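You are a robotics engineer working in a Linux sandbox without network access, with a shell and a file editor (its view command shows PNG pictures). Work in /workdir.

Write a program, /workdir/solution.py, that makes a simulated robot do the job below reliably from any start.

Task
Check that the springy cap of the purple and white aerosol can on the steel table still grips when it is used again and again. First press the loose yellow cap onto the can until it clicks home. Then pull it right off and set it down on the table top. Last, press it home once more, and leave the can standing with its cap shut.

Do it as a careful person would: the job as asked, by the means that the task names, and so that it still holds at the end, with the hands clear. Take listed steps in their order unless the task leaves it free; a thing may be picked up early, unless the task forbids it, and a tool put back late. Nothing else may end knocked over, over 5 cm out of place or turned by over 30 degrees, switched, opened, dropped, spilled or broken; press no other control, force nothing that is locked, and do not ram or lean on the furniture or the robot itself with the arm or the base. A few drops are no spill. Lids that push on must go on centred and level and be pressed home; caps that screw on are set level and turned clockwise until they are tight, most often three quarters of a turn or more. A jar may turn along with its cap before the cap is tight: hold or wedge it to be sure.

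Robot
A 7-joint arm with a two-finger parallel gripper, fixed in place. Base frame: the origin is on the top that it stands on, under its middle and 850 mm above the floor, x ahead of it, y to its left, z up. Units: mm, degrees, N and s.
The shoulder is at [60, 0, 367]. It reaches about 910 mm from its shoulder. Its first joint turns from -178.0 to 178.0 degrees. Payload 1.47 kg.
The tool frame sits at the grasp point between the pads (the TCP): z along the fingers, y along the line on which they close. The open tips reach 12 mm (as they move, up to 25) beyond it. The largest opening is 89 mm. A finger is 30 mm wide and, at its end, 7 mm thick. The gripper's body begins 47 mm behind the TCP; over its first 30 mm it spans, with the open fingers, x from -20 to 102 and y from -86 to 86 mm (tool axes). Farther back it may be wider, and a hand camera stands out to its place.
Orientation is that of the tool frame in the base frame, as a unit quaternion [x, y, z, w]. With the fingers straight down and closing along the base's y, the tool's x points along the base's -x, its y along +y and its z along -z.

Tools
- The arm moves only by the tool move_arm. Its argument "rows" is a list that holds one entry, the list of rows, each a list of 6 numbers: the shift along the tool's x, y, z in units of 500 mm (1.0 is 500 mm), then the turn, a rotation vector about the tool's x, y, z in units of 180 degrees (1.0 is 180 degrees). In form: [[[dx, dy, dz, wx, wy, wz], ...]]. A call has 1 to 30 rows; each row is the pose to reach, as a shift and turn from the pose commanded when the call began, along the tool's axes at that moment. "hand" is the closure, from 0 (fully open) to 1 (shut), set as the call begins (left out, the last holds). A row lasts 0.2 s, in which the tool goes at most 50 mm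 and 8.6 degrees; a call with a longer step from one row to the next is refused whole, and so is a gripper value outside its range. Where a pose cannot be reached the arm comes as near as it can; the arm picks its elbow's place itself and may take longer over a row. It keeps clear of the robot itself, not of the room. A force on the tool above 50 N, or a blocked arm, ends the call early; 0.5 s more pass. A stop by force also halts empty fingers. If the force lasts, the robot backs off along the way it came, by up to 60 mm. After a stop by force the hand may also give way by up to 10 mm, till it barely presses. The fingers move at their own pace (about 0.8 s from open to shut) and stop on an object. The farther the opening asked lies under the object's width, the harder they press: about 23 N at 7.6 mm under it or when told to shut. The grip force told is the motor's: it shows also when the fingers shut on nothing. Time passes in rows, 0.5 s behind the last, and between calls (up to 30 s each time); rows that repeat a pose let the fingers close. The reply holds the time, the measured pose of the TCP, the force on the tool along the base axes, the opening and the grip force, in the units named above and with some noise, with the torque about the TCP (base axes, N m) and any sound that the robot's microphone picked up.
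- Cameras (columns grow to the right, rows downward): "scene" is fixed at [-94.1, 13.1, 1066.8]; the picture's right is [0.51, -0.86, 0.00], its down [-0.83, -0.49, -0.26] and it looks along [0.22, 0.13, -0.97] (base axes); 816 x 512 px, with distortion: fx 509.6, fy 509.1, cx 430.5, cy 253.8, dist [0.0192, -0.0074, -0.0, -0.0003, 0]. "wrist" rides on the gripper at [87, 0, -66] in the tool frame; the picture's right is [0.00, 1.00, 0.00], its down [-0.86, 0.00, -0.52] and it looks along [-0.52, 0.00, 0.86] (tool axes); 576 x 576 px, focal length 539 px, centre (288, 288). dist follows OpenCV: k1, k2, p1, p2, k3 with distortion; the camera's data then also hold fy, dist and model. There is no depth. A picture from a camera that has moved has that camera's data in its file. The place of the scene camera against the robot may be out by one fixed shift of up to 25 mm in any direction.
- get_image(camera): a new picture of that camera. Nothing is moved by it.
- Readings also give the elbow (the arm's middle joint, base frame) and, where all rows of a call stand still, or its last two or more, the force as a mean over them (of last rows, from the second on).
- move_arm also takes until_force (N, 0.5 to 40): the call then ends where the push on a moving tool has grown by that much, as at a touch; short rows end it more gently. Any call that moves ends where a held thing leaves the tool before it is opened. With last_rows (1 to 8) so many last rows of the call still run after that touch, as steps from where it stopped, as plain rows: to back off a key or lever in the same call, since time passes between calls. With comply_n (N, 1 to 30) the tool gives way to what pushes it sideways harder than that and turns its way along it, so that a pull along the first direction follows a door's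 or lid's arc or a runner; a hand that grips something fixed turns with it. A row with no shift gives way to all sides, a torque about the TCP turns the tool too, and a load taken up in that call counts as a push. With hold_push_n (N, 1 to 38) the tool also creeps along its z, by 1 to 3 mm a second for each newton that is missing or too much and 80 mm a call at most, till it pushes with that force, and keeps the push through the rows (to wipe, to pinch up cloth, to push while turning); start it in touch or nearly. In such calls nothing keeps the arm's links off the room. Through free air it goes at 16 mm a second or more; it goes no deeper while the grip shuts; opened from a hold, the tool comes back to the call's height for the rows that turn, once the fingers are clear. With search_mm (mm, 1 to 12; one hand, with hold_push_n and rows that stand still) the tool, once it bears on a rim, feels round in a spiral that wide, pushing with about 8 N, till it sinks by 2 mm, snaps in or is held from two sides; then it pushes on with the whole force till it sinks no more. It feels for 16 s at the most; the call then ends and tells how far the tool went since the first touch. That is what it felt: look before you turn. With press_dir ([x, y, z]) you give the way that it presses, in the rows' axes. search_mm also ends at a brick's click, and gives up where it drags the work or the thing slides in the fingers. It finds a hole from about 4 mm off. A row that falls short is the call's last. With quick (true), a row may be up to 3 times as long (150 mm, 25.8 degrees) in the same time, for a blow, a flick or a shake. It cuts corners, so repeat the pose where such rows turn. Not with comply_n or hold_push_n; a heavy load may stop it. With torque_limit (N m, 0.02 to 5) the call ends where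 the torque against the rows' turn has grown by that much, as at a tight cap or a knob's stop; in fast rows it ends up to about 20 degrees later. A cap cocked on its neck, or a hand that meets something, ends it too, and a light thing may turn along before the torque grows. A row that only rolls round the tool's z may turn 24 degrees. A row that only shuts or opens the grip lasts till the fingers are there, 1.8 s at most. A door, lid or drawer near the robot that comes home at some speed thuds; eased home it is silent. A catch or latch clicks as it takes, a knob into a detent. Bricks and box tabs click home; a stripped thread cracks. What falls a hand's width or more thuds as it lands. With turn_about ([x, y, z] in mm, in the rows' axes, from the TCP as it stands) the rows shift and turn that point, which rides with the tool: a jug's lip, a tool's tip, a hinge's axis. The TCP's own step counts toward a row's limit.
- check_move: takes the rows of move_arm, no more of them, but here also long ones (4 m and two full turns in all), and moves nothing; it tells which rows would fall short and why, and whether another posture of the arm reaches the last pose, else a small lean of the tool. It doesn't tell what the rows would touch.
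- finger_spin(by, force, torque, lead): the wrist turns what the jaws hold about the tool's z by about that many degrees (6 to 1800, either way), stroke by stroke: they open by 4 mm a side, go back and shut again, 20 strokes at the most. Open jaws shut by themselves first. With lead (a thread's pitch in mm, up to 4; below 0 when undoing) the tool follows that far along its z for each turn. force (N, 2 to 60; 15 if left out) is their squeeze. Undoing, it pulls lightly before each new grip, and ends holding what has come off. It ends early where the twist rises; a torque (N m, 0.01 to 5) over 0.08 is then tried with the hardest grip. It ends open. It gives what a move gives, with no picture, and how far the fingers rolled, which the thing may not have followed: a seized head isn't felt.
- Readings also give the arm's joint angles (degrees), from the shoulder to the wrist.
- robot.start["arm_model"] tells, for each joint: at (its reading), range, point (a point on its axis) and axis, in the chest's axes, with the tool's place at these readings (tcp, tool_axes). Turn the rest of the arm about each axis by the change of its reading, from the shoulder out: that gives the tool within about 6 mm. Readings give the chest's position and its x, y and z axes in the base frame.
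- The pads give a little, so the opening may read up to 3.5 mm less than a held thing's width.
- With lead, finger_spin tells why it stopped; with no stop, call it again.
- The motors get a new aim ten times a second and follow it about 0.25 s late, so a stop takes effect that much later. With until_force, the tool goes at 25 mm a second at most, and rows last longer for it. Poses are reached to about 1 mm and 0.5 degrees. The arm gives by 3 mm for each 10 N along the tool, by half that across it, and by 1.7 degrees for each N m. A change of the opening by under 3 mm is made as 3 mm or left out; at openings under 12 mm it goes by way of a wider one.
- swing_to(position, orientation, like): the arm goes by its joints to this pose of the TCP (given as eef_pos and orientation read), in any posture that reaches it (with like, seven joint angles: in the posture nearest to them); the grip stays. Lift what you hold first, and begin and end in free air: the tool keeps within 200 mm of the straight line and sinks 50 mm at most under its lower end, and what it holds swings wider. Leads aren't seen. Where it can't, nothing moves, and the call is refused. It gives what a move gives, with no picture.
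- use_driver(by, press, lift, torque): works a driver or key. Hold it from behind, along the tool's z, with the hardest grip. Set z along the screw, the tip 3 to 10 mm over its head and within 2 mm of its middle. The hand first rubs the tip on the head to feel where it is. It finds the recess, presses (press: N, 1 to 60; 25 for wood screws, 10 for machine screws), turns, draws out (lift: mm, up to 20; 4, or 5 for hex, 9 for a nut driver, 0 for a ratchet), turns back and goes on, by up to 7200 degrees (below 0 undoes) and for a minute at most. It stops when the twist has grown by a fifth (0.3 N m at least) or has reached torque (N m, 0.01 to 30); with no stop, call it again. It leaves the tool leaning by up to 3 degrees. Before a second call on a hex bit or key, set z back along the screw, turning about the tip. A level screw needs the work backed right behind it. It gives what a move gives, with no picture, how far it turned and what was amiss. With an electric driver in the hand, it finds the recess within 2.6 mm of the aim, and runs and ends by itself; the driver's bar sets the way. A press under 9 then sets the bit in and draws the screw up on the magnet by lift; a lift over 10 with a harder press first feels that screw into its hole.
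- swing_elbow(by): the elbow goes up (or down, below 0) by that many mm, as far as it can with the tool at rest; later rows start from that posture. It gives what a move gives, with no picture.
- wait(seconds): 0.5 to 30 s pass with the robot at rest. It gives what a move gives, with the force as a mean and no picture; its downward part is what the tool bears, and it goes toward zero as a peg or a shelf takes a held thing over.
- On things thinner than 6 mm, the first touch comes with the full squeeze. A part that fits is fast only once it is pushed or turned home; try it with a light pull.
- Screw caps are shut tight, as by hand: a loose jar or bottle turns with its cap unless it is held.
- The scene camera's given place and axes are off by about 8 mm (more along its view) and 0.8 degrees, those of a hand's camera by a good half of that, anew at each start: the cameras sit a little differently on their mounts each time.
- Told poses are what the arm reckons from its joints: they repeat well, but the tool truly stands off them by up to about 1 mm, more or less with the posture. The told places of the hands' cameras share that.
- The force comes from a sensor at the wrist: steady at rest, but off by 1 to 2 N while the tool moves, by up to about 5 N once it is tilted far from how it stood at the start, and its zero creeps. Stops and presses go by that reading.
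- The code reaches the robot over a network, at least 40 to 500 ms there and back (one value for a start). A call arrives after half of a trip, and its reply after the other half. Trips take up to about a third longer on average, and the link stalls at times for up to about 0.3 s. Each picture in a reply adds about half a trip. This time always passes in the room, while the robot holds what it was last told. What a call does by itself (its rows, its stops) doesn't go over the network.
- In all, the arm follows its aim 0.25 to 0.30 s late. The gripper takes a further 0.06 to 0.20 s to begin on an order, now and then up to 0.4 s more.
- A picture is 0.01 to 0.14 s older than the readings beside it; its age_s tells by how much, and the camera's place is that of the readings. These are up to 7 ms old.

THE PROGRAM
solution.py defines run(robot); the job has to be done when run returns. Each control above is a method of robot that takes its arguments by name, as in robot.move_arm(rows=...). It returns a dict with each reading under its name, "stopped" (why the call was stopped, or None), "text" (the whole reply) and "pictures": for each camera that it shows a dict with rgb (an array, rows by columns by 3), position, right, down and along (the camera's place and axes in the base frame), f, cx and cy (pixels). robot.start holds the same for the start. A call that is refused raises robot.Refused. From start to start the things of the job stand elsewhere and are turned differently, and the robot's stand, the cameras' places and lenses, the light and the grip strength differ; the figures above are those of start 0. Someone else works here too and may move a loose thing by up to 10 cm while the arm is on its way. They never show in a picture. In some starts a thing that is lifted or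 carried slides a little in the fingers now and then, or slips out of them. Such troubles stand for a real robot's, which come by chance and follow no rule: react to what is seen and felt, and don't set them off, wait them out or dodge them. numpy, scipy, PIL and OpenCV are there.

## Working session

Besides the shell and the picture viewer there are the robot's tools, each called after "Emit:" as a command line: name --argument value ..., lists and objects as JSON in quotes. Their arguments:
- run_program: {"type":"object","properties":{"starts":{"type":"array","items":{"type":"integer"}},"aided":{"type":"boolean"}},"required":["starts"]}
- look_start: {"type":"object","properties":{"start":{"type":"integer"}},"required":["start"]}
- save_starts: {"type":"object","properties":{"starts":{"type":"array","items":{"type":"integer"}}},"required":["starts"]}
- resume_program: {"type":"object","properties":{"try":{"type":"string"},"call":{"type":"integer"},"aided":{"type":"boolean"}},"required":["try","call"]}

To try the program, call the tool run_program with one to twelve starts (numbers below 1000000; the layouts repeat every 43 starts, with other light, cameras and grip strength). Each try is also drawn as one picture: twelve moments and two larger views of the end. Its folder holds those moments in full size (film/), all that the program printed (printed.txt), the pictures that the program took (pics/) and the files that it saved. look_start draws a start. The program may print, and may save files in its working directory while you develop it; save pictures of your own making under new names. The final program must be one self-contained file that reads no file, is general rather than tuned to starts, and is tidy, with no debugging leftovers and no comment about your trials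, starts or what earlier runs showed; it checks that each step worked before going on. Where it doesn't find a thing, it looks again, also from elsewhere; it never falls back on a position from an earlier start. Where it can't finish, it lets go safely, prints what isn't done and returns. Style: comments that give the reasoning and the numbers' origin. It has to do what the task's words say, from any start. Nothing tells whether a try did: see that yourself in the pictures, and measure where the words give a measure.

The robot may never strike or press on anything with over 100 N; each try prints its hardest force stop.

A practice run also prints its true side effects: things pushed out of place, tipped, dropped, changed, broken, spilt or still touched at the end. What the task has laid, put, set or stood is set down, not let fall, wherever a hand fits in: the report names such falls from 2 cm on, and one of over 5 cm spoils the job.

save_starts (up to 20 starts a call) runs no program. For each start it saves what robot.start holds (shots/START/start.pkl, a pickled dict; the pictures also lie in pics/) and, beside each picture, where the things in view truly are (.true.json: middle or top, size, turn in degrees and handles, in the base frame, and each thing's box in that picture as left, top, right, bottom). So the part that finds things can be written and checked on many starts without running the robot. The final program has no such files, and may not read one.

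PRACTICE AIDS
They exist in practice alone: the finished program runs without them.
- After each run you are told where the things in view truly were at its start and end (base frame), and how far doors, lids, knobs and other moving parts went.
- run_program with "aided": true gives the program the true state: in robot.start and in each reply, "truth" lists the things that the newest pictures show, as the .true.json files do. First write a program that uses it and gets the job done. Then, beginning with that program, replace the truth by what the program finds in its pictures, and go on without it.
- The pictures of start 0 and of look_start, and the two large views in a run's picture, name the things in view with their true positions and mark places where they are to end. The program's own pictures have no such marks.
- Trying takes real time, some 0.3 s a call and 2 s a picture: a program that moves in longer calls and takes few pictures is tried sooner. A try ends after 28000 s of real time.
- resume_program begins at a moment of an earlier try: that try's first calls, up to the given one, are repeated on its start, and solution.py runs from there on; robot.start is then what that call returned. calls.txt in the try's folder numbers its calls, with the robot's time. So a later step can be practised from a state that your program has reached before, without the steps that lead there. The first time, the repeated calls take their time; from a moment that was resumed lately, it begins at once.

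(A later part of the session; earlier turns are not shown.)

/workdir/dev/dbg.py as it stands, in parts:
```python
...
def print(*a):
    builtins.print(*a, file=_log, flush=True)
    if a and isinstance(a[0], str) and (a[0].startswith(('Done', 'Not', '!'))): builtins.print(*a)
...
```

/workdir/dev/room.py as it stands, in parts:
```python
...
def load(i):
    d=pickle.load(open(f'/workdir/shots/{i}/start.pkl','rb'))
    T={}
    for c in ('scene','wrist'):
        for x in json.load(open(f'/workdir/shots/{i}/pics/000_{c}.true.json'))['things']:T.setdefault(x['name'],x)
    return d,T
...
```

Emit:
run_program --starts '[73,77,81,83,98,40,12,14,18,27,7,13]' --aided true

```text
start 73: the program ran to its end; ended at 257 s after 150 calls; force stops 0; side effects: none; picture: runs/100_start73/film.png
truly, at the start (base frame, mm): aerosol can middle [338.0, -132.0, 115.0], turned -146.0 degrees; white hand towel middle [398.0, 107.0, 272.0], its own corners [[397.0, 198.0, 73.0], [406.0, 13.0, 75.0], [408.0, 10.0, 107.0], [407.0, 198.0, 107.0]], 5% lying open
truly, at the end (base frame, mm): aerosol can middle [337.0, -133.0, 115.0], turned -151.0 degrees; lid middle [337.0, -133.0, 230.0], turned 21.0 degrees; white hand towel middle [398.0, 108.0, 272.0], its own corners [[396.0, 199.0, 73.0], [406.0, 14.0, 75.0], [409.0, 11.0, 106.0], [406.0, 199.0, 107.0]], 5% lying open; nail brush middle [350.0, 50.0, 15.0], turned -90.0 degrees; lever of the door to the golf den middle [295.0, -405.0, 92.0], turned to -0.0 degrees (shut 0.0, open 40.0)
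truly, parts that move: lever of the door to the golf den turns from 0 (shut) to 40 (open) degrees: -0 at the start, -0 to -0 on the way, -0 at the end
Done: the cap clicked home, came off, was set down and clicked home again.

start 77: the program ran to its end; ended at 171 s after 106 calls; force stops 0; side effects: none; picture: runs/100_start77/film.png
truly, at the start (base frame, mm): aerosol can middle [128.0, -172.0, 115.0], turned -3.0 degrees; steel side table top [153.0, -87.0, 0.0], turned -135.0 degrees; white hand towel middle [393.0, -240.0, 272.0], its own corners [[456.0, -174.0, 73.0], [333.0, -313.0, 74.0], [333.0, -317.0, 106.0], [464.0, -181.0, 108.0]], 5% lying open; nail brush middle [318.0, -247.0, 15.0], turned -135.0 degrees; lid middle [269.0, -127.0, 30.0], turned -135.0 degrees
truly, at the end (base frame, mm): aerosol can middle [127.0, -172.0, 115.0], turned -1.0 degrees; steel side table top [153.0, -87.0, 0.0], turned -135.0 degrees; lid middle [127.0, -172.0, 230.0], turned 78.0 degrees; white hand towel middle [393.0, -240.0, 272.0], its own corners [[456.0, -174.0, 73.0], [333.0, -313.0, 74.0], [333.0, -317.0, 106.0], [464.0, -181.0, 108.0]], 5% lying open; nail brush middle [318.0, -247.0, 15.0], turned -135.0 degrees
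Done: the cap clicked home, came off, was set down and clicked home again.

start 81: the program ran to its end; ended at 330 s after 153 calls; force stops 0; side effects: none; picture: runs/100_start81/film.png
truly, at the start (base frame, mm): aerosol can middle [22.0, -213.0, 115.0], turned -10.0 degrees; steel side table top [83.0, -158.0, 0.0], turned -135.0 degrees; white hand towel middle [322.0, -311.0, 272.0], its own corners [[385.0, -247.0, 73.0], [261.0, -384.0, 75.0], [260.0, -387.0, 107.0], [393.0, -254.0, 107.0]], 5% lying open; lid middle [198.0, -198.0, 30.0], turned -135.0 degrees; nail brush middle [247.0, -318.0, 15.0], turned -135.0 degrees
truly, at the end (base frame, mm): aerosol can middle [24.0, -213.0, 115.0], turned -11.0 degrees; steel side table top [83.0, -158.0, 0.0], turned -135.0 degrees; lid middle [24.0, -213.0, 230.0], turned -134.0 degrees; white hand towel middle [322.0, -311.0, 272.0], its own corners [[385.0, -247.0, 73.0], [261.0, -384.0, 75.0], [260.0, -387.0, 107.0], [393.0, -254.0, 107.0]], 5% lying open; nail brush middle [247.0, -318.0, 15.0], turned -135.0 degrees
truly, parts that move: lever of the door to the golf den turns from 0 (shut) to 40 (open) degrees: -0 at the start, -0 to -0 on the way, -0 at the end
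Done: the cap clicked home, came off, was set down and clicked home again.

start 83: the program ran to its end; ended at 176 s after 115 calls; force stops 0; side effects: none; picture: runs/100_start83/film.png
truly, at the start (base frame, mm): aerosol can middle [344.0, -89.0, 115.0], turned -112.0 degrees; white hand towel middle [398.0, 108.0, 272.0], its own corners [[397.0, 198.0, 73.0], [406.0, 13.0, 75.0], [408.0, 10.0, 107.0], [407.0, 198.0, 107.0]], 5% lying open; lever of the door to the golf den middle [296.0, -405.0, 92.0], turned to -0.0 degrees (shut 0.0, open 40.0)
truly, at the end (base frame, mm): aerosol can middle [343.0, -89.0, 115.0], turned -111.0 degrees; lid middle [343.0, -89.0, 230.0], turned 24.0 degrees; white hand towel middle [398.0, 108.0, 272.0], its own corners [[397.0, 198.0, 73.0], [406.0, 13.0, 75.0], [408.0, 10.0, 107.0], [407.0, 198.0, 107.0]], 5% lying open; nail brush middle [350.0, 50.0, 15.0], turned -90.0 degrees
truly, parts that move: lever of the door to the golf den turns from 0 (shut) to 40 (open) degrees: -0 at the start, -0 to -0 on the way, -0 at the end
Done: the cap clicked home, came off, was set down and clicked home again.

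start 98: the program ran to its end; ended at 273 s after 147 calls; force stops 0; side effects: none; picture: runs/100_start98/film.png
truly, at the start (base frame, mm): aerosol can middle [366.0, -81.0, 115.0], turned 130.0 degrees; white hand towel middle [398.0, 108.0, 272.0], its own corners [[397.0, 198.0, 73.0], [406.0, 13.0, 75.0], [408.0, 10.0, 107.0], [407.0, 198.0, 107.0]], 5% lying open; lever of the door to the golf den middle [296.0, -405.0, 92.0], turned to -0.0 degrees (shut 0.0, open 40.0)
truly, at the end (base frame, mm): aerosol can middle [365.0, -79.0, 115.0], turned 128.0 degrees; lid middle [365.0, -79.0, 230.0], turned 33.0 degrees; white hand towel middle [398.0, 108.0, 272.0], its own corners [[397.0, 198.0, 73.0], [405.0, 13.0, 75.0], [407.0, 10.0, 106.0], [407.0, 198.0, 107.0]], 5% lying open; nail brush middle [350.0, 50.0, 15.0], turned -90.0 degrees; lever of the door to the golf den middle [296.0, -405.0, 92.0], turned to -0.0 degrees (shut 0.0, open 40.0)
truly, parts that move: lever of the door to the golf den turns from 0 (shut) to 40 (open) degrees: -0 at the start, -0 to -0 on the way, -0 at the end; paper roll of the paper towel holder turns from 0 (shut) to 360 (open) degrees: 0 at the start, 0 to 0 on the way, 0 at the end
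Done: the cap clicked home, came off, was set down and clicked home again.

start 40: the program ran to its end; ended at 209 s after 140 calls; force stops 0; side effects: none; picture: runs/100_start40/film.png
truly, at the start (base frame, mm): aerosol can middle [344.0, -89.0, 115.0], turned -112.0 degrees; white hand towel middle [398.0, 107.0, 272.0], its own corners [[397.0, 198.0, 73.0], [406.0, 13.0, 75.0], [408.0, 10.0, 107.0], [407.0, 198.0, 107.0]], 5% lying open; lid middle [230.0, 100.0, 30.0], turned -90.0 degrees
truly, at the end (base frame, mm): aerosol can middle [342.0, -89.0, 115.0], turned -114.0 degrees; lid middle [342.0, -89.0, 230.0], turned 32.0 degrees; white hand towel middle [398.0, 108.0, 272.0], its own corners [[396.0, 199.0, 73.0], [406.0, 14.0, 75.0], [409.0, 11.0, 106.0], [407.0, 199.0, 107.0]], 5% lying open; nail brush middle [350.0, 50.0, 15.0], turned -90.0 degrees
truly, parts that move: lever of the door to the golf den turns from 0 (shut) to 40 (open) degrees: -0 at the start, -0 to -0 on the way, -0 at the end
Done: the cap clicked home, came off, was set down and clicked home again.

start 12: the program ran to its end; ended at 275 s after 148 calls; force stops 0; side effects: none; picture: runs/100_start12/film.png
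truly, at the start (base frame, mm): aerosol can middle [366.0, -81.0, 115.0], turned 130.0 degrees; white hand towel middle [398.0, 108.0, 272.0], its own corners [[397.0, 198.0, 73.0], [406.0, 13.0, 75.0], [408.0, 10.0, 107.0], [407.0, 198.0, 107.0]], 5% lying open; lever of the door to the golf den middle [296.0, -405.0, 92.0], turned to -0.0 degrees (shut 0.0, open 40.0); nail brush middle [350.0, 50.0, 15.0], turned -90.0 degrees
truly, at the end (base frame, mm): aerosol can middle [365.0, -83.0, 115.0], turned 128.0 degrees; lid middle [365.0, -83.0, 230.0], turned 35.0 degrees; white hand towel middle [398.0, 108.0, 272.0], its own corners [[396.0, 199.0, 73.0], [406.0, 14.0, 75.0], [408.0, 11.0, 106.0], [407.0, 200.0, 108.0]], 5% lying open; nail brush middle [350.0, 50.0, 15.0], turned -90.0 degrees
truly, parts that move: lever of the door to the golf den turns from 0 (shut) to 40 (open) degrees: -0 at the start, -0 to -0 on the way, -0 at the end
Done: the cap clicked home, came off, was set down and clicked home again.

start 14: the program ran to its end; ended at 327 s after 182 calls; force stops 0; side effects: none; picture: runs/100_start14/film.png
truly, at the start (base frame, mm): aerosol can middle [171.0, -175.0, 115.0], turned -139.0 degrees; steel side table top [170.0, -53.0, 0.0], turned -90.0 degrees; white hand towel middle [448.0, 7.0, 272.0], its own corners [[447.0, 98.0, 73.0], [456.0, -87.0, 75.0], [458.0, -90.0, 107.0], [457.0, 98.0, 107.0]], 5% lying open; lid middle [280.0, 0.0, 30.0], turned -90.0 degrees; nail brush middle [400.0, -50.0, 15.0], turned -90.0 degrees
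truly, at the end (base frame, mm): aerosol can middle [168.0, -175.0, 115.0], turned -137.0 degrees; lid middle [168.0, -175.0, 230.0], turned 177.0 degrees; white hand towel middle [448.0, 7.0, 272.0], its own corners [[447.0, 98.0, 73.0], [456.0, -87.0, 75.0], [458.0, -90.0, 107.0], [457.0, 98.0, 107.0]], 5% lying open
truly, parts that move: cold lever of the sink tap turns from 0 (shut) to 80 (open) degrees: 0 at the start, 0 to 0 on the way, 0 at the end; lever of the door to the golf den turns from 0 (shut) to 40 (open) degrees: -0 at the start, -0 to -0 on the way, -0 at the end
Done: the cap clicked home, came off, was set down and clicked home again.

start 18: the program ran to its end; ended at 173 s after 104 calls; force stops 0; side effects: none; picture: runs/100_start18/film.png
truly, at the start (base frame, mm): aerosol can middle [107.0, -221.0, 115.0], turned -34.0 degrees; steel side table top [170.0, -53.0, 0.0], turned -90.0 degrees; lever of the door to the golf den middle [345.0, -505.0, 92.0], turned to -0.0 degrees (shut 0.0, open 40.0)
truly, at the end (base frame, mm): aerosol can middle [107.0, -222.0, 115.0], turned -34.0 degrees; steel side table top [170.0, -53.0, 0.0], turned -90.0 degrees; lid middle [107.0, -222.0, 230.0], turned -37.0 degrees; white hand towel middle [448.0, 7.0, 272.0], its own corners [[447.0, 98.0, 73.0], [456.0, -87.0, 75.0], [458.0, -90.0, 107.0], [457.0, 98.0, 107.0]], 5% lying open; lever of the door to the golf den middle [345.0, -505.0, 92.0], turned to -0.0 degrees (shut 0.0, open 40.0)
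truly, parts that move: lever of the door to the golf den turns from 0 (shut) to 40 (open) degrees: -0 at the start, -0 to -0 on the way, -0 at the end; paper roll of the paper towel holder turns from 0 (shut) to 360 (open) degrees: 0 at the start, 0 to 0 on the way, 0 at the end
Done: the cap clicked home, came off, was set down and clicked home again.

start 27: the program ran to its end; ended at 191 s after 116 calls; force stops 0; side effects: none; picture: runs/100_start27/film.png
truly, at the start (base frame, mm): aerosol can middle [393.0, 232.0, 115.0], turned 107.0 degrees; white hand towel middle [275.0, 357.0, 272.0], its own corners [[211.0, 421.0, 73.0], [348.0, 296.0, 75.0], [352.0, 296.0, 106.0], [218.0, 429.0, 107.0]], 5% lying open; paper roll of the paper towel holder middle [236.0, 358.0, 826.0], turned to 0.0 degrees (shut 0.0, open 360.0); lid middle [163.0, 233.0, 30.0], turned -45.0 degrees; nail brush middle [283.0, 283.0, 15.0], turned -45.0 degrees
truly, at the end (base frame, mm): aerosol can middle [390.0, 234.0, 115.0], turned 110.0 degrees; lid middle [390.0, 234.0, 230.0], turned 105.0 degrees; white hand towel middle [275.0, 358.0, 272.0], its own corners [[210.0, 423.0, 73.0], [345.0, 294.0, 74.0], [354.0, 298.0, 106.0], [218.0, 429.0, 107.0]], 5% lying open; nail brush middle [283.0, 283.0, 15.0], turned -45.0 degrees
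truly, parts that move: paper roll of the paper towel holder turns from 0 (shut) to 360 (open) degrees: 0 at the start, 0 to 0 on the way, 0 at the end
Done: the cap clicked home, came off, was set down and clicked home again.

start 7: the program ran to its end; ended at 175 s after 93 calls; force stops 0; side effects: none; picture: runs/100_start7/film.png
truly, at the start (base frame, mm): aerosol can middle [205.0, 142.0, 115.0], turned -130.0 degrees; white hand towel middle [204.0, 429.0, 272.0], its own corners [[139.0, 492.0, 73.0], [277.0, 369.0, 74.0], [281.0, 368.0, 106.0], [146.0, 500.0, 108.0]], 5% lying open; paper roll of the paper towel holder middle [166.0, 428.0, 826.0], turned to 0.0 degrees (shut 0.0, open 360.0); lid middle [92.0, 304.0, 30.0], turned -45.0 degrees; nail brush middle [212.0, 354.0, 15.0], turned -45.0 degrees
truly, at the end (base frame, mm): aerosol can middle [194.0, 138.0, 115.0], turned -120.0 degrees; lid middle [194.0, 138.0, 230.0], turned -121.0 degrees; white hand towel middle [204.0, 429.0, 272.0], its own corners [[139.0, 492.0, 73.0], [277.0, 369.0, 74.0], [281.0, 368.0, 106.0], [146.0, 500.0, 108.0]], 5% lying open; nail brush middle [212.0, 354.0, 15.0], turned -45.0 degrees; lever of the door to the golf den middle [496.0, -7.0, 92.0], turned to -0.0 degrees (shut 0.0, open 40.0)
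truly, parts that move: paper roll of the paper towel holder turns from 0 (shut) to 360 (open) degrees: 0 at the start, 0 to 0 on the way, 0 at the end; lever of the door to the golf den turns from 0 (shut) to 40 (open) degrees: -0 at the start, -0 to -0 on the way, -0 at the end
Done: the cap clicked home, came off, was set down and clicked home again.

start 13: the program ran to its end; ended at 192 s after 112 calls; force stops 0; side effects: none; picture: runs/100_start13/film.png
truly, at the start (base frame, mm): aerosol can middle [108.0, -194.0, 115.0], turned -58.0 degrees; steel side table top [170.0, -53.0, 0.0], turned -90.0 degrees; white hand towel middle [448.0, 7.0, 272.0], its own corners [[447.0, 98.0, 73.0], [455.0, -87.0, 75.0], [457.0, -90.0, 107.0], [457.0, 98.0, 107.0]], 5% lying open; lever of the door to the golf den middle [345.0, -505.0, 92.0], turned to -0.0 degrees (shut 0.0, open 40.0)
truly, at the end (base frame, mm): aerosol can middle [105.0, -194.0, 115.0], turned -57.0 degrees; steel side table top [170.0, -53.0, 0.0], turned -90.0 degrees; lid middle [105.0, -194.0, 230.0], turned 135.0 degrees; white hand towel middle [448.0, 7.0, 272.0], its own corners [[447.0, 98.0, 73.0], [455.0, -87.0, 75.0], [457.0, -90.0, 107.0], [457.0, 98.0, 107.0]], 5% lying open
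truly, parts that move: lever of the door to the golf den turns from 0 (shut) to 40 (open) degrees: -0 at the start, -0 to -0 on the way, -0 at the end; cold lever of the sink tap turns from 0 (shut) to 80 (open) degrees: 0 at the start, 0 to 0 on the way, 0 at the end
Done: the cap clicked home, came off, was set down and clicked home again.
```

```bash
cd /workdir; cp dev/main.py dev/main_v9d.py; python3 dev/brief.py 100; grep -c carry_low runs/100*/log.txt; grep -h "set_down_cap/lower_cap/go_over/draw_in" runs/100*/log.txt | grep pick_cap | cut -c1-150
```

```text
100_start12 t 275 pics 17 1:F ^ 5:REF ^ 10:F 29:PRESS+ 76:pop@rub3 106:PRESS+ Done
100_start13 t 192 pics 17 1:F ^ ^ 9:F 28:PRESS+ 53:pop@rub2 81:PRESS+ Done
100_start14 t 327 pics 29 1:F ^ ^ 9:F 30:PRESS+ 57:pop@rub3 65:LOST@put_cap_on_table/set_down_cap/lower_cap 85:TIP 86:STOP@put_cap_on_table/pick_cap/set_down_cap 88:F 104:TIP 122:TIP 123:SHORT@put_cap_on_table/pick_cap/set_down_cap 160:PRESS+ Done
100_start18 t 173 pics 21 1:F 5:F ^ ^ 28:F 37:PRESS+ 58:pop@rub3 88:PRESS+ Done
100_start27 t 191 pics 16 1:F 23:PRESS+ 56:pop@rub2 86:PRESS+ Done
100_start40 t 209 pics 18 1:F 4:F 25:PRESS+ 69:pop@rub2 99:PRESS+ Done
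100_start7 t 175 pics 16 1:F 23:PRESS+ 47:pop@rub4 77:PRESS+ Done
100_start73 t 257 pics 18 1:F 4:F 23:PRESS+ 69:pop@rub3 99:PRESS+ Done
100_start77 t 171 pics 17 1:F 5:F ^ ^ 30:PRESS+ 55:pop@rub2 84:PRESS+ Done
100_start81 t 330 pics 23 1:F 6:CHE 25:PRESS+ 44:pop@rub2 52:thud@lower_cap[200, -194, 227] 52:LOST@put_cap_on_table/set_down_cap/lower_cap ^ ^ 72:LOST@put_cap_on_table/pick_cap/set_down_cap/lower_cap/carry_low 74:TIP 93:TIP 137:PRESS+ Done
100_start83 t 176 pics 19 1:F 5:F ^ ^ 30:PRESS+ 54:pop@carry_can[252, -88, 243] 87:PRESS+ Done
100_start98 t 273 pics 18 1:F ^ ^ 9:F 28:PRESS+ 73:pop@rub2 105:PRESS+ Done
runs/100_start12/log.txt:0
runs/100_start13/log.txt:0
runs/100_start14/log.txt:5
runs/100_start18/log.txt:0
runs/100_start27/log.txt:0
runs/100_start40/log.txt:0
runs/100_start7/log.txt:0
runs/100_start73/log.txt:0
runs/100_start77/log.txt:0
runs/100_start81/log.txt:4
runs/100_start83/log.txt:0
runs/100_start98/log.txt:0
```

```bash
cd /workdir; grep -v "^     can\|     seated" runs/100_start14/log.txt | sed 's/put_cap_on_table\///; s/pick_cap\///' | awk '$1>=60 && $1<=140 || /^     /' | cut -c1-250 | sed -n '/^60 /,/^140 /p'
```

```text
60 t101 set_down_cap/lower_cap/go_over/draw_in [ 125.2 -156.2  320. ] F [-0.4  0.2 -0.6] w 64.4 g 14.3 [ -3 -75 -32 158 -34 106 -15]  
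61 t102 set_down_cap/lower_cap/go_over/swing_to [260.3   6.1 319.5] F [-0.1  0.1 -0.6] w 64.4 g 13.9 [ 13 -52   0 158 -10  82 -51]  
63 t104 set_down_cap/lower_cap/go_over [282.1   5.3 271.4] F [-0.4  0.  -0.6] w 64.4 g 14.8 [ 13 -44  -1 162 -12  70 -50]  
64 set_down_cap/lower_cap PIC wrist [('aer', [119.0, -165.0, 115.0], 0), ('lid', [279.0, 1.0, 268.0], 1)]
     held [279.8   5.  235. ] [-1.8 -4.1] sup [0.9 0.2 0.  0.3]
65 t111 set_down_cap/lower_cap [283.3   6.1 118.2] F [ 0.1 -0.1 -0.6] w 58.8 g 0.0  stopped in row 7: the held thing left the tool; the commanded po 
66 t112 set_down_cap/lower_cap/grip [283.6   6.1 118.5] F [-0.2 -0.1 -0.8] w 54.8 g 0.1   
67 t114 set_down_cap/grip [283.6   6.1 118.5] F [-0.2 -0.  -0.8] w 88.8 g 0.1   
68 t116 set_down_cap [283.6   6.1 163.2] F [-0.4  0.2 -0.4] w 88.8 g 0.1   
69 set_down_cap/note PIC wrist [('aer', [119.0, -165.0, 115.0], 0), ('lid', [221.0, -24.0, 32.0], 90)]
     cap [250.   -1.4  33.8] [-49.5 -28.8] sup [1.  1.  0.1 0.8]
70 t118 grasp_cap/go_over/draw_in [283.6   5.5 319.7] F [-0.3  0.1 -0.1] w 88.8 g 0.1 [ 13 -46  -1 155 -11  78 -52]  
71 t120 grasp_cap/go_over/swing_to [245.3 -19.  319.9] F [-0.1 -0.5 -0.5] w 88.8 g 0.0 [  1 -51   0 156  -6  85 -27]  
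73 t122 grasp_cap/go_over [263.7   6.7 270.2] F [-0.3 -0.4 -0.2] w 88.8 g 0.0 [  4 -44   3 161  -3  74 -23]  
74 t127 grasp_cap [263.2   6.4 139.8] F [-0.2  0.1 -0.5] w 88.8 g 0.1   
75 grasp_cap/note PIC wrist [('aer', [119.0, -165.0, 115.0], 0), ('lid', [221.0, -24.0, 32.0], 90)]
     cap [253.5  -4.1  33.4] [-50. -28.] sup [1.  0.9 0.1 0.9]
76 t131 grasp_cap/take_cap [256.7  -2.6  95. ] F [-0.4  0.  -0.6] w 88.8 g 0.1   
77 t135 grasp_cap/take_cap [231.4 -15.6  39.8] F [-0.6  0.1 -0.7] w 88.8 g 0.0   
78 t137 grasp_cap/take_cap/grip [231.7 -15.6  40.1] F [-0.5  0.1  1.2] w 60.8 g 5.5   
79 t138 grasp_cap/take_cap [233.5 -16.2  83.5] F [-0.4 -0.2 -0.6] w 60.8 g 4.9   
81 t142 set_down_cap/lower_cap/carry_low [281.6   6.4  83.1] F [-0.5  0.8 -1. ] w 60.4 g 4.5   
82 t144 set_down_cap/lower_cap [282.2   6.2  87.8] F [-0.1  0.1  0.7] w 60.4 g 4.9   
83 t147 set_down_cap/lower_cap [282.1   5.8  52.4] F [-0.1  0.   0.7] w 60.4 g 4.6  stopped in row 9: the force on the tool changed by as much as wa 
84 t150 set_down_cap [278.2 -15.2  42. ] F [0.2 2.1 6. ] w 60.8 g 4.7   
85 t152 set_down_cap/grip [278.1 -15.3  42. ] F [-0.3  0.1  0.8] w 88.8 g 0.0   
86 t154 set_down_cap [278.9 -14.2  43.1] F [0.2 0.  0.7] w 88.8 g 0.0  stopped in row 1: the arm was blocked (forearm on something outs 
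87 set_down_cap/note PIC wrist [('aer', [119.0, -165.0, 115.0], 0), ('lid', [278.0, -15.0, 30.0], 180)]
88 set_down_cap/find PIC scene [('lid', [278.0, -15.0, 30.0], 180)]
89 t157 set_down_cap/find/draw_in [278.4 -15.1 320.2] F [ 0.5 -0.5  0.9] w 88.8 g 0.0   
90 t159 set_down_cap/find/swing_to [225.6 137.6 319.4] F [ 0.   0.1 -0.3] w 88.8 g 0.0 [ 52 -54   0 159 -12  77 -74]  
91 set_down_cap/find/note PIC wrist [('lid', [278.0, -15.0, 30.0], 180)]
     cap [273.   -9.5  61.4] [0.1 0. ] sup [0.2 1.  1.  0.9]
92 t162 grasp_cap/go_over/swing_to [254.4  -8.6 320.2] F [-0.2  0.2 -0.6] w 88.8 g 0.1 [  8 -52  -1 157  -9  83 -43]  
94 t163 grasp_cap/go_over [273.8  -9.9 269.7] F [ 0.   0.3 -0.5] w 88.8 g 0.0 [  8 -44  -1 162 -10  71 -42]  
95 t169 grasp_cap [274.2  -9.8 139.9] F [-0.1 -0.3 -0.5] w 88.8 g 0.0   
96 grasp_cap/note PIC wrist [('aer', [119.0, -165.0, 115.0], 0), ('lid', [278.0, -15.0, 30.0], 180)]
     cap [280.6  -9.2  60.5] [ 0.2 -0.1] sup [0.2 0.5 1.  0.9]
97 t173 grasp_cap/take_cap [281.   -9.7  95.1] F [-0.1  0.1 -0.5] w 88.8 g 0.0   
98 t176 grasp_cap/take_cap [280.9  -9.3  50.8] F [ 0.   0.2 -0.5] w 88.8 g 0.0   
99 t178 grasp_cap/take_cap/grip [281.1  -9.1  51.6] F [0.  0.2 1.4] w 61.2 g 5.2   
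100 t179 grasp_cap/take_cap [280.4  -8.8  95.5] F [ 0.2  0.  -0.3] w 60.8 g 4.8   
102 t182 set_down_cap/lower_cap/carry_low [281.6   5.5  95.1] F [-0.2  0.1 -0.6] w 58.8 g 0.1   
103 t183 set_down_cap/lower_cap/carry_low/grip [281.8   5.4  95.1] F [-0.1  0.1 -0.7] w 54.8 g 0.0   
104 t185 set_down_cap/grip [281.8   5.4  95.1] F [-0.1  0.1 -0.7] w 88.8 g 0.0   
105 t187 set_down_cap [282.    5.8 140.8] F [-0.2  0.5  0. ] w 88.8 g 0.0   
106 set_down_cap/note PIC wrist [('aer', [119.0, -165.0, 115.0], 0), ('lid', [252.0, -64.0, 33.0], 90)]
     cap [242.3 -84.2  33.9] [19.5 53.9] sup [1.  0.9 0.1 0.9]
107 t189 grasp_cap/go_over/draw_in [281.8   5.1 319.3] F [ 0.   0.  -0.1] w 88.8 g 0.1 [ 13 -50   0 158 -12  77 -66]  
108 t190 grasp_cap/go_over/swing_to [263.2 -59.9 319.7] F [-0.5  0.1 -0.3] w 88.8 g 0.0 [ -5 -54   0 159 -11  78 -70]  
110 t192 grasp_cap/go_over [269.3 -13.3 270. ] F [-0.5  0.2 -0.5] w 88.8 g 0.0 [  0 -49   7 165  -6  70 -62]  
111 t198 grasp_cap [269.4 -13.8 139.7] F [-0.4  0.2 -0.4] w 88.8 g 0.1   
112 grasp_cap/note PIC wrist [('aer', [119.0, -165.0, 115.0], 0), ('lid', [252.0, -64.0, 33.0], 90)]
     cap [243.8 -84.3  34.1] [19.6 53.9] sup [1.  0.9 0.  0.9]
113 t202 grasp_cap/take_cap [262.2 -36.2  95.8] F [-0.5  0.2 -0.7] w 88.8 g 0.1   
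114 t206 grasp_cap/take_cap [251.4 -61.6  38.5] F [-0.2  0.4 -0.8] w 88.8 g 0.1   
115 t208 grasp_cap/take_cap/grip [251.6 -61.6  38.8] F [-0.3  0.6  0. ] w 61.6 g 5.8   
116 t209 grasp_cap/take_cap [251.8 -61.3  83.6] F [-0.3  0.1 -1. ] w 61.2 g 5.1   
118 t213 set_down_cap/lower_cap/carry_low [282.5   5.3  83.3] F [-0.1  0.4 -0.9] w 61.2 g 5.0   
119 t216 set_down_cap/lower_cap [282.    6.1  88.4] F [ 0.3 -0.1  0.6] w 61.2 g 5.3   
120 t219 set_down_cap/lower_cap [281.9   5.9  42.6] F [-0.1 -0.1  0.6] w 61.2 g 5.8  stopped in row 11: the force on the tool changed by as much as w 
121 t221 set_down_cap [278.7 -15.8  34.2] F [0.  0.1 0.6] w 61.2 g 5.6   
122 t223 set_down_cap/grip [278.6 -15.7  34.1] F [-0.1  0.1  0.7] w 88.8 g 0.0   
123 t225 set_down_cap [277.2 -20.1 108.1] F [-0.2 -0.2 -0.3] w 88.8 g 0.1   ["out of reach, approached as far as the arm can: row 7 (row 7: the arm would meet the robot's body; short by 4."]
124 set_down_cap/note PIC wrist [('lid', [278.0, -19.0, 30.0], 0)]
     cap [277.8 -13.7   2. ] [ 0.  -0.2] sup [0.1 0.7 1.  0.8]
125 t229 grasp_cap/go_over/draw_in [277.9 -20.  319.2] F [-0.2 -0.4 -0.1] w 88.8 g 0.0 [ -18  -54    1  160   12   76 -102]  
126 t231 grasp_cap/go_over/swing_to [256.9 -12.4 320.1] F [-0.2  0.1 -0.7] w 88.8 g 0.1 [  8 -52   0 158 -10  83 -47]  
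128 t232 grasp_cap/go_over [278.1 -14.1 269.8] F [-0.3  0.2 -0.6] w 88.8 g 0.1 [  7 -44  -1 162 -11  70 -45]  
129 t238 grasp_cap [278.2 -13.4 139.9] F [-0.1  0.2 -0.6] w 88.8 g 0.1   
130 grasp_cap/note PIC wrist [('aer', [119.0, -165.0, 115.0], 0), ('lid', [278.0, -19.0, 30.0], 0)]
     cap [280.8 -13.1   0.3] [-0.2  0.1] sup [0.2 1.  1.  0.7]
131 t242 grasp_cap/take_cap [281.4 -12.6  94.9] F [-0.1  0.3 -0.2] w 88.8 g 0.0   
132 t246 grasp_cap/take_cap [281.4 -13.4  33.2] F [-0.1  0.2 -0.5] w 88.8 g 0.0   
133 t247 grasp_cap/take_cap/grip [281.4 -13.3  33.5] F [-0.   0.1  0.7] w 61.6 g 5.6   
134 t249 grasp_cap/take_cap [279.7 -13.4  78. ] F [-0.4  0.1 -0.5] w 61.2 g 5.6   
136 t251 set_down_cap/lower_cap/carry_low [282.9   6.1  77.9] F [-0.3 -0.2 -0.3] w 61.2 g 5.9   
137 set_down_cap/lower_cap PIC wrist [('lid', [280.0, 1.0, 74.0], 0)]
     held None
138 t252 set_down_cap/lower_cap [281.3   6.1  87.5] F [-0.2 -0.1 -0.6] w 61.2 g 5.7   
139 t256 set_down_cap/lower_cap [282.3   5.9  32.4] F [-0.3  0.1 -0.6] w 61.2 g 6.1  stopped in row 13: the force on the tool changed by as much as w 
140 t258 set_down_cap/grip [282.4   5.9  32.4] F [-0.6  0.3 -0.5] w 88.8 g 0.2   
```

```bash
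cd /workdir; grep -v "^     can\|     seated" runs/100_start81/log.txt | sed 's/put_cap_on_table\///; s/pick_cap\///' | cut -c1-200 | sed -n '/^52 /,/^122 /p'
```

```text
52 t102 set_down_cap/lower_cap [ 200.3 -193.9  226.9] F [ 0.1 -0.4  0.6] w 58.8 g 0.0  stopped in row 2: the held thing left the tool; the commanded po ['heard: thud']
53 t103 set_down_cap/lower_cap/grip [ 200.3 -193.8  226.9] F [ 0.  -0.5  0.6] w 54.9 g 0.0   
54 t105 set_down_cap/grip [ 200.3 -193.8  226.9] F [ 0.1 -0.5  0.6] w 88.8 g 0.0   
55 t107 set_down_cap [ 200.9 -194.2  271.7] F [ 0.1 -0.2  0.2] w 88.8 g 0.1   
56 set_down_cap/note PIC wrist [('aer', [-4.0, -161.0, 115.0], 0), ('lid', [217.0, -110.0, 33.0], 89)]
     cap [ 215.4 -137.1   25.4] [ 9.7 56.5] sup [0.2 1.  1.  0.9]
57 t110 grasp_cap/go_over/draw_in [ 173.8 -157.2  320.2] F [ 0.2 -0.6  0.4] w 88.8 g 0.1 [-87 -55  18 156  20  88  28]  
58 t112 grasp_cap/go_over/swing_to [  33.5 -122.4  480.3] F [ 0.1 -0.6  0.8] w 88.8 g 0.0 [-98 -56  -2 131  -1 116   2]  
59 t114 grasp_cap/go_over/swing_to [  33.8 -122.3  695.7] F [-0.1 -0.5  0.2] w 88.8 g 0.0 [-97 -26  -2  70   0 148   3]  
60 t117 grasp_cap/go_over/swing_to [184.7   0.3 695.1] F [-0.3 -0.4  0.8] w 88.4 g 0.0 [  0 -26   0  71   0 148   0]  
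61 t119 grasp_cap/go_over/swing_to [184.8  -0.3 479.3] F [-0.3 -0.3  0.4] w 88.8 g 0.1 [  0 -55   0 131   0 116   0]  
62 t121 grasp_cap/go_over/swing_to [ 211.4 -101.3  320. ] F [ 0.  -0.2  0.7] w 88.8 g 0.1 [ -8 -53 -17 156 -14  89  -1]  
64 t123 grasp_cap/go_over [ 220.5 -108.   270.1] F [-0.2 -0.3  0.5] w 88.8 g 0.0 [ -9 -48 -19 162 -16  78  -1]  
65 t129 grasp_cap [ 220.5 -107.6  140.1] F [-0.1 -0.5  0.8] w 88.8 g 0.0   
66 grasp_cap/note PIC wrist [('aer', [-4.0, -161.0, 115.0], 0), ('lid', [217.0, -110.0, 33.0], 89)]
     cap [216.4 -77.7  24.9] [ -8.6 -56.6] sup [0.8 0.  1.  1. ]
67 t134 grasp_cap/take_cap [ 212.1 -107.1   94.7] F [ 0.  -0.4  0.5] w 88.8 g 0.0   
68 t137 grasp_cap/take_cap [ 212.2 -108.    51.3] F [ 0.  -0.4  0.4] w 88.8 g 0.0   
69 t139 grasp_cap/take_cap/grip [ 212.3 -108.    51.7] F [-0.1 -0.1  1.6] w 56.4 g 3.7   
70 t140 grasp_cap/take_cap [ 211.6 -106.8   95.1] F [-0.3 -0.4  0.4] w 56.4 g 4.8   
72 t146 set_down_cap/lower_cap/carry_low [ 210.2 -188.7   95.2] F [-0.4 -0.4  0.1] w 54.9 g 0.0  stopped in row 19: the held thing left the tool; the commanded p 
73 t148 set_down_cap/lower_cap/carry_low/grip [ 210.2 -188.9   95.1] F [-0.1 -0.4  0.4] w 50.8 g 0.0   
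74 t150 set_down_cap/grip [ 210.2 -188.9   95.1] F [-0.  -0.4  0.4] w 88.8 g 0.0   
75 t152 set_down_cap [ 210.  -188.8  140.1] F [ 0.  -0.3  0.3] w 88.8 g 0.0   
76 set_down_cap/note PIC wrist [('aer', [-4.0, -161.0, 115.0], 0), ('lid', [215.0, -182.0, 33.0], 89)]
     cap [ 246.  -180.8   25.2] [-57.    5.7] sup [0.5 0.5 0.6 1. ]
77 t155 grasp_cap/go_over/draw_in [ 180.3 -153.   319.9] F [ 0.3 -0.5  0.3] w 88.8 g 0.2 [-21 -62 -31 157 -16  86  72]  
78 t158 grasp_cap/go_over/swing_to [ 185.3 -142.6  319.7] F [-0.4 -0.3 -0.1] w 88.4 g 0.1 [ -9 -56 -23 156 -22  91 -15]  
80 t161 grasp_cap/go_over [ 216.9 -178.2  270. ] F [-0.2 -0.3  0.4] w 88.8 g 0.0 [ -8 -42 -31 156 -27  76 -16]  
81 t167 grasp_cap [ 216.4 -178.   140.2] F [-0.2 -0.3  0.4] w 88.8 g 0.1   
82 grasp_cap/note PIC wrist [('aer', [-4.0, -161.0, 115.0], 0), ('lid', [215.0, -182.0, 33.0], 89)]
     cap [ 180.9 -175.2   25.7] [56.8 -7.6] sup [0.  1.  1.  0.9]
83 t171 grasp_cap/take_cap [ 205.1 -177.8   94.8] F [-0.3 -0.2  0.4] w 88.8 g 0.1   
84 t175 grasp_cap/take_cap [ 205.4 -178.7   39.3] F [-0.1 -0.2  0.4] w 88.8 g 0.1   
85 t177 grasp_cap/take_cap/grip [ 205.5 -178.7   39.6] F [-0.1 -0.2  1.3] w 60.5 g 4.3   
86 t179 grasp_cap/take_cap [ 203.5 -178.    83.9] F [-0.2 -0.1  0.1] w 60.5 g 4.3   
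88 t185 set_down_cap/lower_cap/carry_low [ 209.9 -202.6   84. ] F [-0.2 -0.2  0.5] w 60.5 g 3.8   
89 t187 set_down_cap/lower_cap/carry_low [ 210.2 -203.6   83.8] F [-0.3 -0.1  0.2] w 60.5 g 4.2   
90 t189 set_down_cap/lower_cap [ 209.9 -204.2   87.3] F [-0.8  0.6 -0.4] w 60.5 g 4.2   
91 t193 set_down_cap/lower_cap [ 211.3 -204.1   34.9] F [-0.7  0.3  0.7] w 60.5 g 4.3  stopped in row 13: the force on the tool changed by as much as w 
92 t195 set_down_cap [ 225.9 -190.4   33.4] F [-3.  -0.3  3.4] w 60.5 g 4.3   
93 t198 set_down_cap/grip [ 225.7 -190.1   33.4] F [-0.8  0.8  0.3] w 88.8 g 0.1   
94 t201 set_down_cap [ 226.8 -190.6  140.2] F [-0.2  0.  -0.2] w 88.8 g 0.0   
95 set_down_cap/note PIC wrist [('aer', [-4.0, -161.0, 115.0], 0), ('lid', [237.0, -180.0, 30.0], 0)]
     cap [ 241.1 -178.4   -7.9] [-0.   0.1] sup [0.1 0.2 1.  1. ]
97 t204 grasp_cap/go_over [ 240.4 -178.3  269.5] F [-0.3  0.2  0.1] w 88.8 g 0.1 [  92   48 -150  160   36   71   59]  
98 t210 grasp_cap [ 241.  -178.6  140.1] F [-0.2  0.1  0.2] w 88.8 g 0.1   
99 grasp_cap/note PIC wrist [('aer', [-4.0, -161.0, 115.0], 0), ('lid', [237.0, -180.0, 30.0], 0)]
     cap [ 240.6 -178.8   -7.5] [-0.1  0.1] sup [0.2 0.2 1.  1. ]
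100 t215 grasp_cap/take_cap [ 240.9 -179.    95.1] F [-0.2 -0.   0.1] w 88.8 g 0.1   
101 t218 grasp_cap/take_cap [ 240.5 -179.    33. ] F [-0.1  0.1  0.2] w 88.8 g 0.3   
102 t220 grasp_cap/take_cap/grip [ 240.4 -179.1   33.4] F [-0.2  0.3  1. ] w 60.8 g 4.3   
103 t222 grasp_cap/take_cap [ 240.1 -177.8   77.4] F [-0.1  0.4 -0.2] w 60.8 g 4.5   
104 t225 set_down_cap/lower_cap/go_over/draw_in [ 215.5 -154.4  319.9] F [ 0.   0.3 -0.4] w 60.8 g 4.7 [  91   59 -156  158   31   86   59]  
106 t228 set_down_cap/lower_cap/go_over [ 173.5 -157.4  319.9] F [ 0.1 -0.1  0.2] w 60.8 g 4.6 [  87   56 -159  156   23   90   24]  
108 t231 set_down_cap/lower_cap/go_over [ 200.8 -195.1  270.3] F [-0.2  0.2  0.3] w 60.8 g 4.5 [  86   42 -151  156   27   74   25]  
109 set_down_cap/lower_cap PIC wrist [('aer', [-4.0, -161.0, 115.0], 0), ('lid', [200.0, -198.0, 267.0], 0)]
     held [ 201.7 -196.8  232.9] [-0.7 -0.3] sup [1.  0.9 0.1 0.9]
110 t240 set_down_cap/lower_cap [ 200.9 -194.5   71.9] F [-0.1 -0.1  0.4] w 60.8 g 4.4   
111 t243 set_down_cap/lower_cap [ 200.1 -193.2   31.7] F [-0.1  0.1  0.2] w 60.8 g 4.4  stopped in row 11: the force on the tool changed by as much as w 
112 t246 set_down_cap/grip [ 200.2 -193.3   31.6] F [-0.   0.   0.3] w 88.4 g 0.1   
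113 t248 set_down_cap [ 200.1 -193.6  140.5] F [ 0.  -0.6  0.9] w 88.4 g 0.1   
114 set_down_cap/note PIC wrist [('aer', [-4.0, -161.0, 115.0], 0), ('lid', [199.0, -198.0, 30.0], 0)]
     cap [ 201.5 -193.8   -7.7] [-0.  0.] sup [0.2 0.2 0.9 0.8]
115 t251 press_cap/grasp_cap/go_over/draw_in [ 173.9 -157.7  319.3] F [-0.1 -0.2  0.6] w 88.4 g 0.2 [  82   58 -155  156   26   91   21]  
117 t256 press_cap/grasp_cap/go_over [ 179.9 -164.3  320.2] F [-0.4  0.4  0.4] w 88.4 g 0.0 [ 100   60 -151  158   13   82  -83]  
119 t258 press_cap/grasp_cap/go_over [ 201.9 -193.9  270.3] F [-0.3  0.4  0.4] w 88.4 g 0.1 [  96   50 -143  160   17   68  -82]  
120 t265 press_cap/grasp_cap [ 201.8 -194.7  139.8] F [-0.4  0.3  0.6] w 88.4 g 0.2   
121 press_cap/grasp_cap/note PIC wrist [('aer', [-4.0, -161.0, 115.0], 0), ('lid', [199.0, -198.0, 30.0], 0)]
     cap [ 194.4 -196.2   -7.6] [-0.  0.] sup [0.2 1.  1.  0.8]
122 t269 press_cap/grasp_cap/take_cap [ 194.4 -196.1   95.1] F [-0.2  0.1  0.2] w 88.4 g 0.1   
```

```bash
cd /workdir/runs/100_start14; sed -n 82,90p calls.txt | cut -c1-400; ls pics | head -40; python3 - <<'E'
import json
L=json.load(open('piclog.json'))
for i,e in enumerate(L):
    if 85<e['n']<90 or e['n']==124: print(i,e['n'],e['cam'],e['p'],e['q'])
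E
```

```text
82 144.5 s move_arm
83 147.0 s move_arm
84 149.5 s move_arm
85 151.9 s move_arm
86 153.8 s move_arm
87 153.9 s get_image
88 155.0 s get_image
89 157.3 s move_arm
90 159.1 s swing_to
000_scene.json
000_scene.png
000_wrist.json
000_wrist.png
001_scene.json
001_scene.png
010_wrist.json
010_wrist.png
011_scene.json
011_scene.png
013_wrist.json
013_wrist.png
020_wrist.json
020_wrist.png
031_wrist.json
031_wrist.png
034_wrist.json
034_wrist.png
036_wrist.json
036_wrist.png
041_wrist.json
041_wrist.png
074_wrist.json
074_wrist.png
079_wrist.json
079_wrist.png
085_wrist.json
085_wrist.png
093_wrist.json
093_wrist.png
108_wrist.json
108_wrist.png
109_scene.json
109_scene.png
112_wrist.json
112_wrist.png
118_wrist.json
118_wrist.png
130_wrist.json
130_wrist.png
13 87 wrist [278.9, -14.2, 43.1] [0.721, 0.626, 0.224, -0.193]
14 88 scene [278.9, -14.2, 43.1] [0.721, 0.626, 0.224, -0.193]
19 124 wrist [277.2, -20.1, 108.1] [0.755, 0.648, 0.075, -0.063]
```

View /workdir/runs/100_start14/pics/109_scene.png

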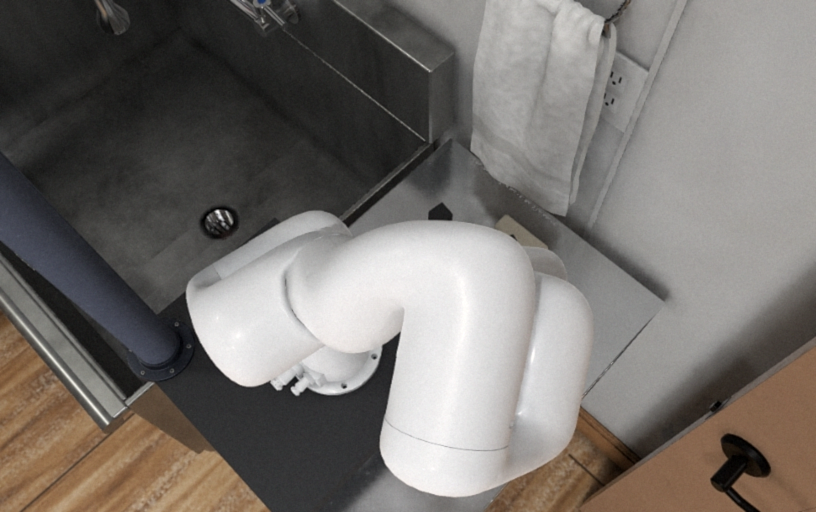

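```bash
cd /workdir; cat runs/100_start14/pics/109_scene.json | head -c 500; echo; cat > solution.py <<'E'
import numpy as np
def run(robot):
    s=robot.start
    print(s['text'])
    o=robot.wait(seconds=0.5); print(o['text'])
E
```

```text
{"position": [-60.7, -309.1, 1011.4], "right": [0.6885, -0.7253, 0.0], "down": [-0.6494, -0.6164, -0.4454], "along": [0.323, 0.3066, -0.8954], "f": 709.1, "cx": 430.5, "cy": 253.8, "fy": 708.5, "dist": [0.0192, -0.0074, -0.0, -0.0003, 0], "model": "radial", "age_s": 0.096}
```

Emit:
resume_program --try "100_start14" --call 86 --aided true

```text
start 14: the program ran to its end; ended at 155 s after 1 calls; force stops 0; side effects: tile foam can was pushed out of place; picture: runs/101_start14/film.png
truly, at the start (base frame, mm): aerosol can middle [171.0, -175.0, 115.0], turned -139.0 degrees; steel side table top [170.0, -53.0, 0.0], turned -90.0 degrees; white hand towel middle [448.0, 7.0, 272.0], its own corners [[447.0, 98.0, 73.0], [456.0, -87.0, 75.0], [458.0, -90.0, 107.0], [457.0, 98.0, 107.0]], 5% lying open; lid middle [280.0, 0.0, 30.0], turned -90.0 degrees; nail brush middle [400.0, -50.0, 15.0], turned -90.0 degrees
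truly, at the end (base frame, mm): lid middle [278.0, -15.0, 30.0], turned 31.0 degrees; nail brush middle [400.0, -50.0, 15.0], turned -90.0 degrees; white hand towel middle [448.0, 7.0, 272.0], its own corners [[447.0, 98.0, 73.0], [456.0, -87.0, 75.0], [458.0, -90.0, 107.0], [457.0, 98.0, 107.0]], 5% lying open
truly, parts that move: lever of the door to the golf den turns from 0 (shut) to 40 (open) degrees: -0 at the start, -0 to -0 on the way, -0 at the end
time: 153.8
eef_pos: [278.7, -14.3, 43.3]
orientation: [0.721, 0.626, 0.224, -0.193]
force: [0.2, 0.0, 0.7]
moment: [-0.05, 0.03, 0.02]
grip_width: 88.8
grasp_force: 0.0
joint angles: [79.4, -38.6, -131.5, 167.2, -20.2, 11.8, -113.9]
elbow: [60.0, -214.0, 574.1]
joints allow a turn about the tool's z of: [350.0, -100.0]
the forearm leant on something, up to 28 N
chest position: [-0.1, -0.1, 366.8]
chest axes: [[1.0, 0.0, 0.0], [0.0, 1.0, 0.0], [0.0, 0.0, 1.0]]
stops so far: 1
stopped in row 1: the arm was blocked (forearm on something outside); the commanded pose is now the measured one
time: 154.9
eef_pos: [278.7, -14.2, 43.2]
orientation: [0.721, 0.627, 0.224, -0.193]
force: [0.1, -0.3, 0.4]
mean force: [0.14, -0.12, 0.5]
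moment: [0.0, 0.01, 0.01]
grip_width: 88.8
grasp_force: 0.0
joint angles: [79.4, -38.6, -131.5, 167.2, -20.1, 11.8, -114.0]
elbow: [60.0, -214.0, 574.1]
chest position: [-0.1, -0.1, 366.8]
chest axes: [[1.0, 0.0, 0.0], [0.0, 1.0, 0.0], [0.0, 0.0, 1.0]]
stops so far: 1
```

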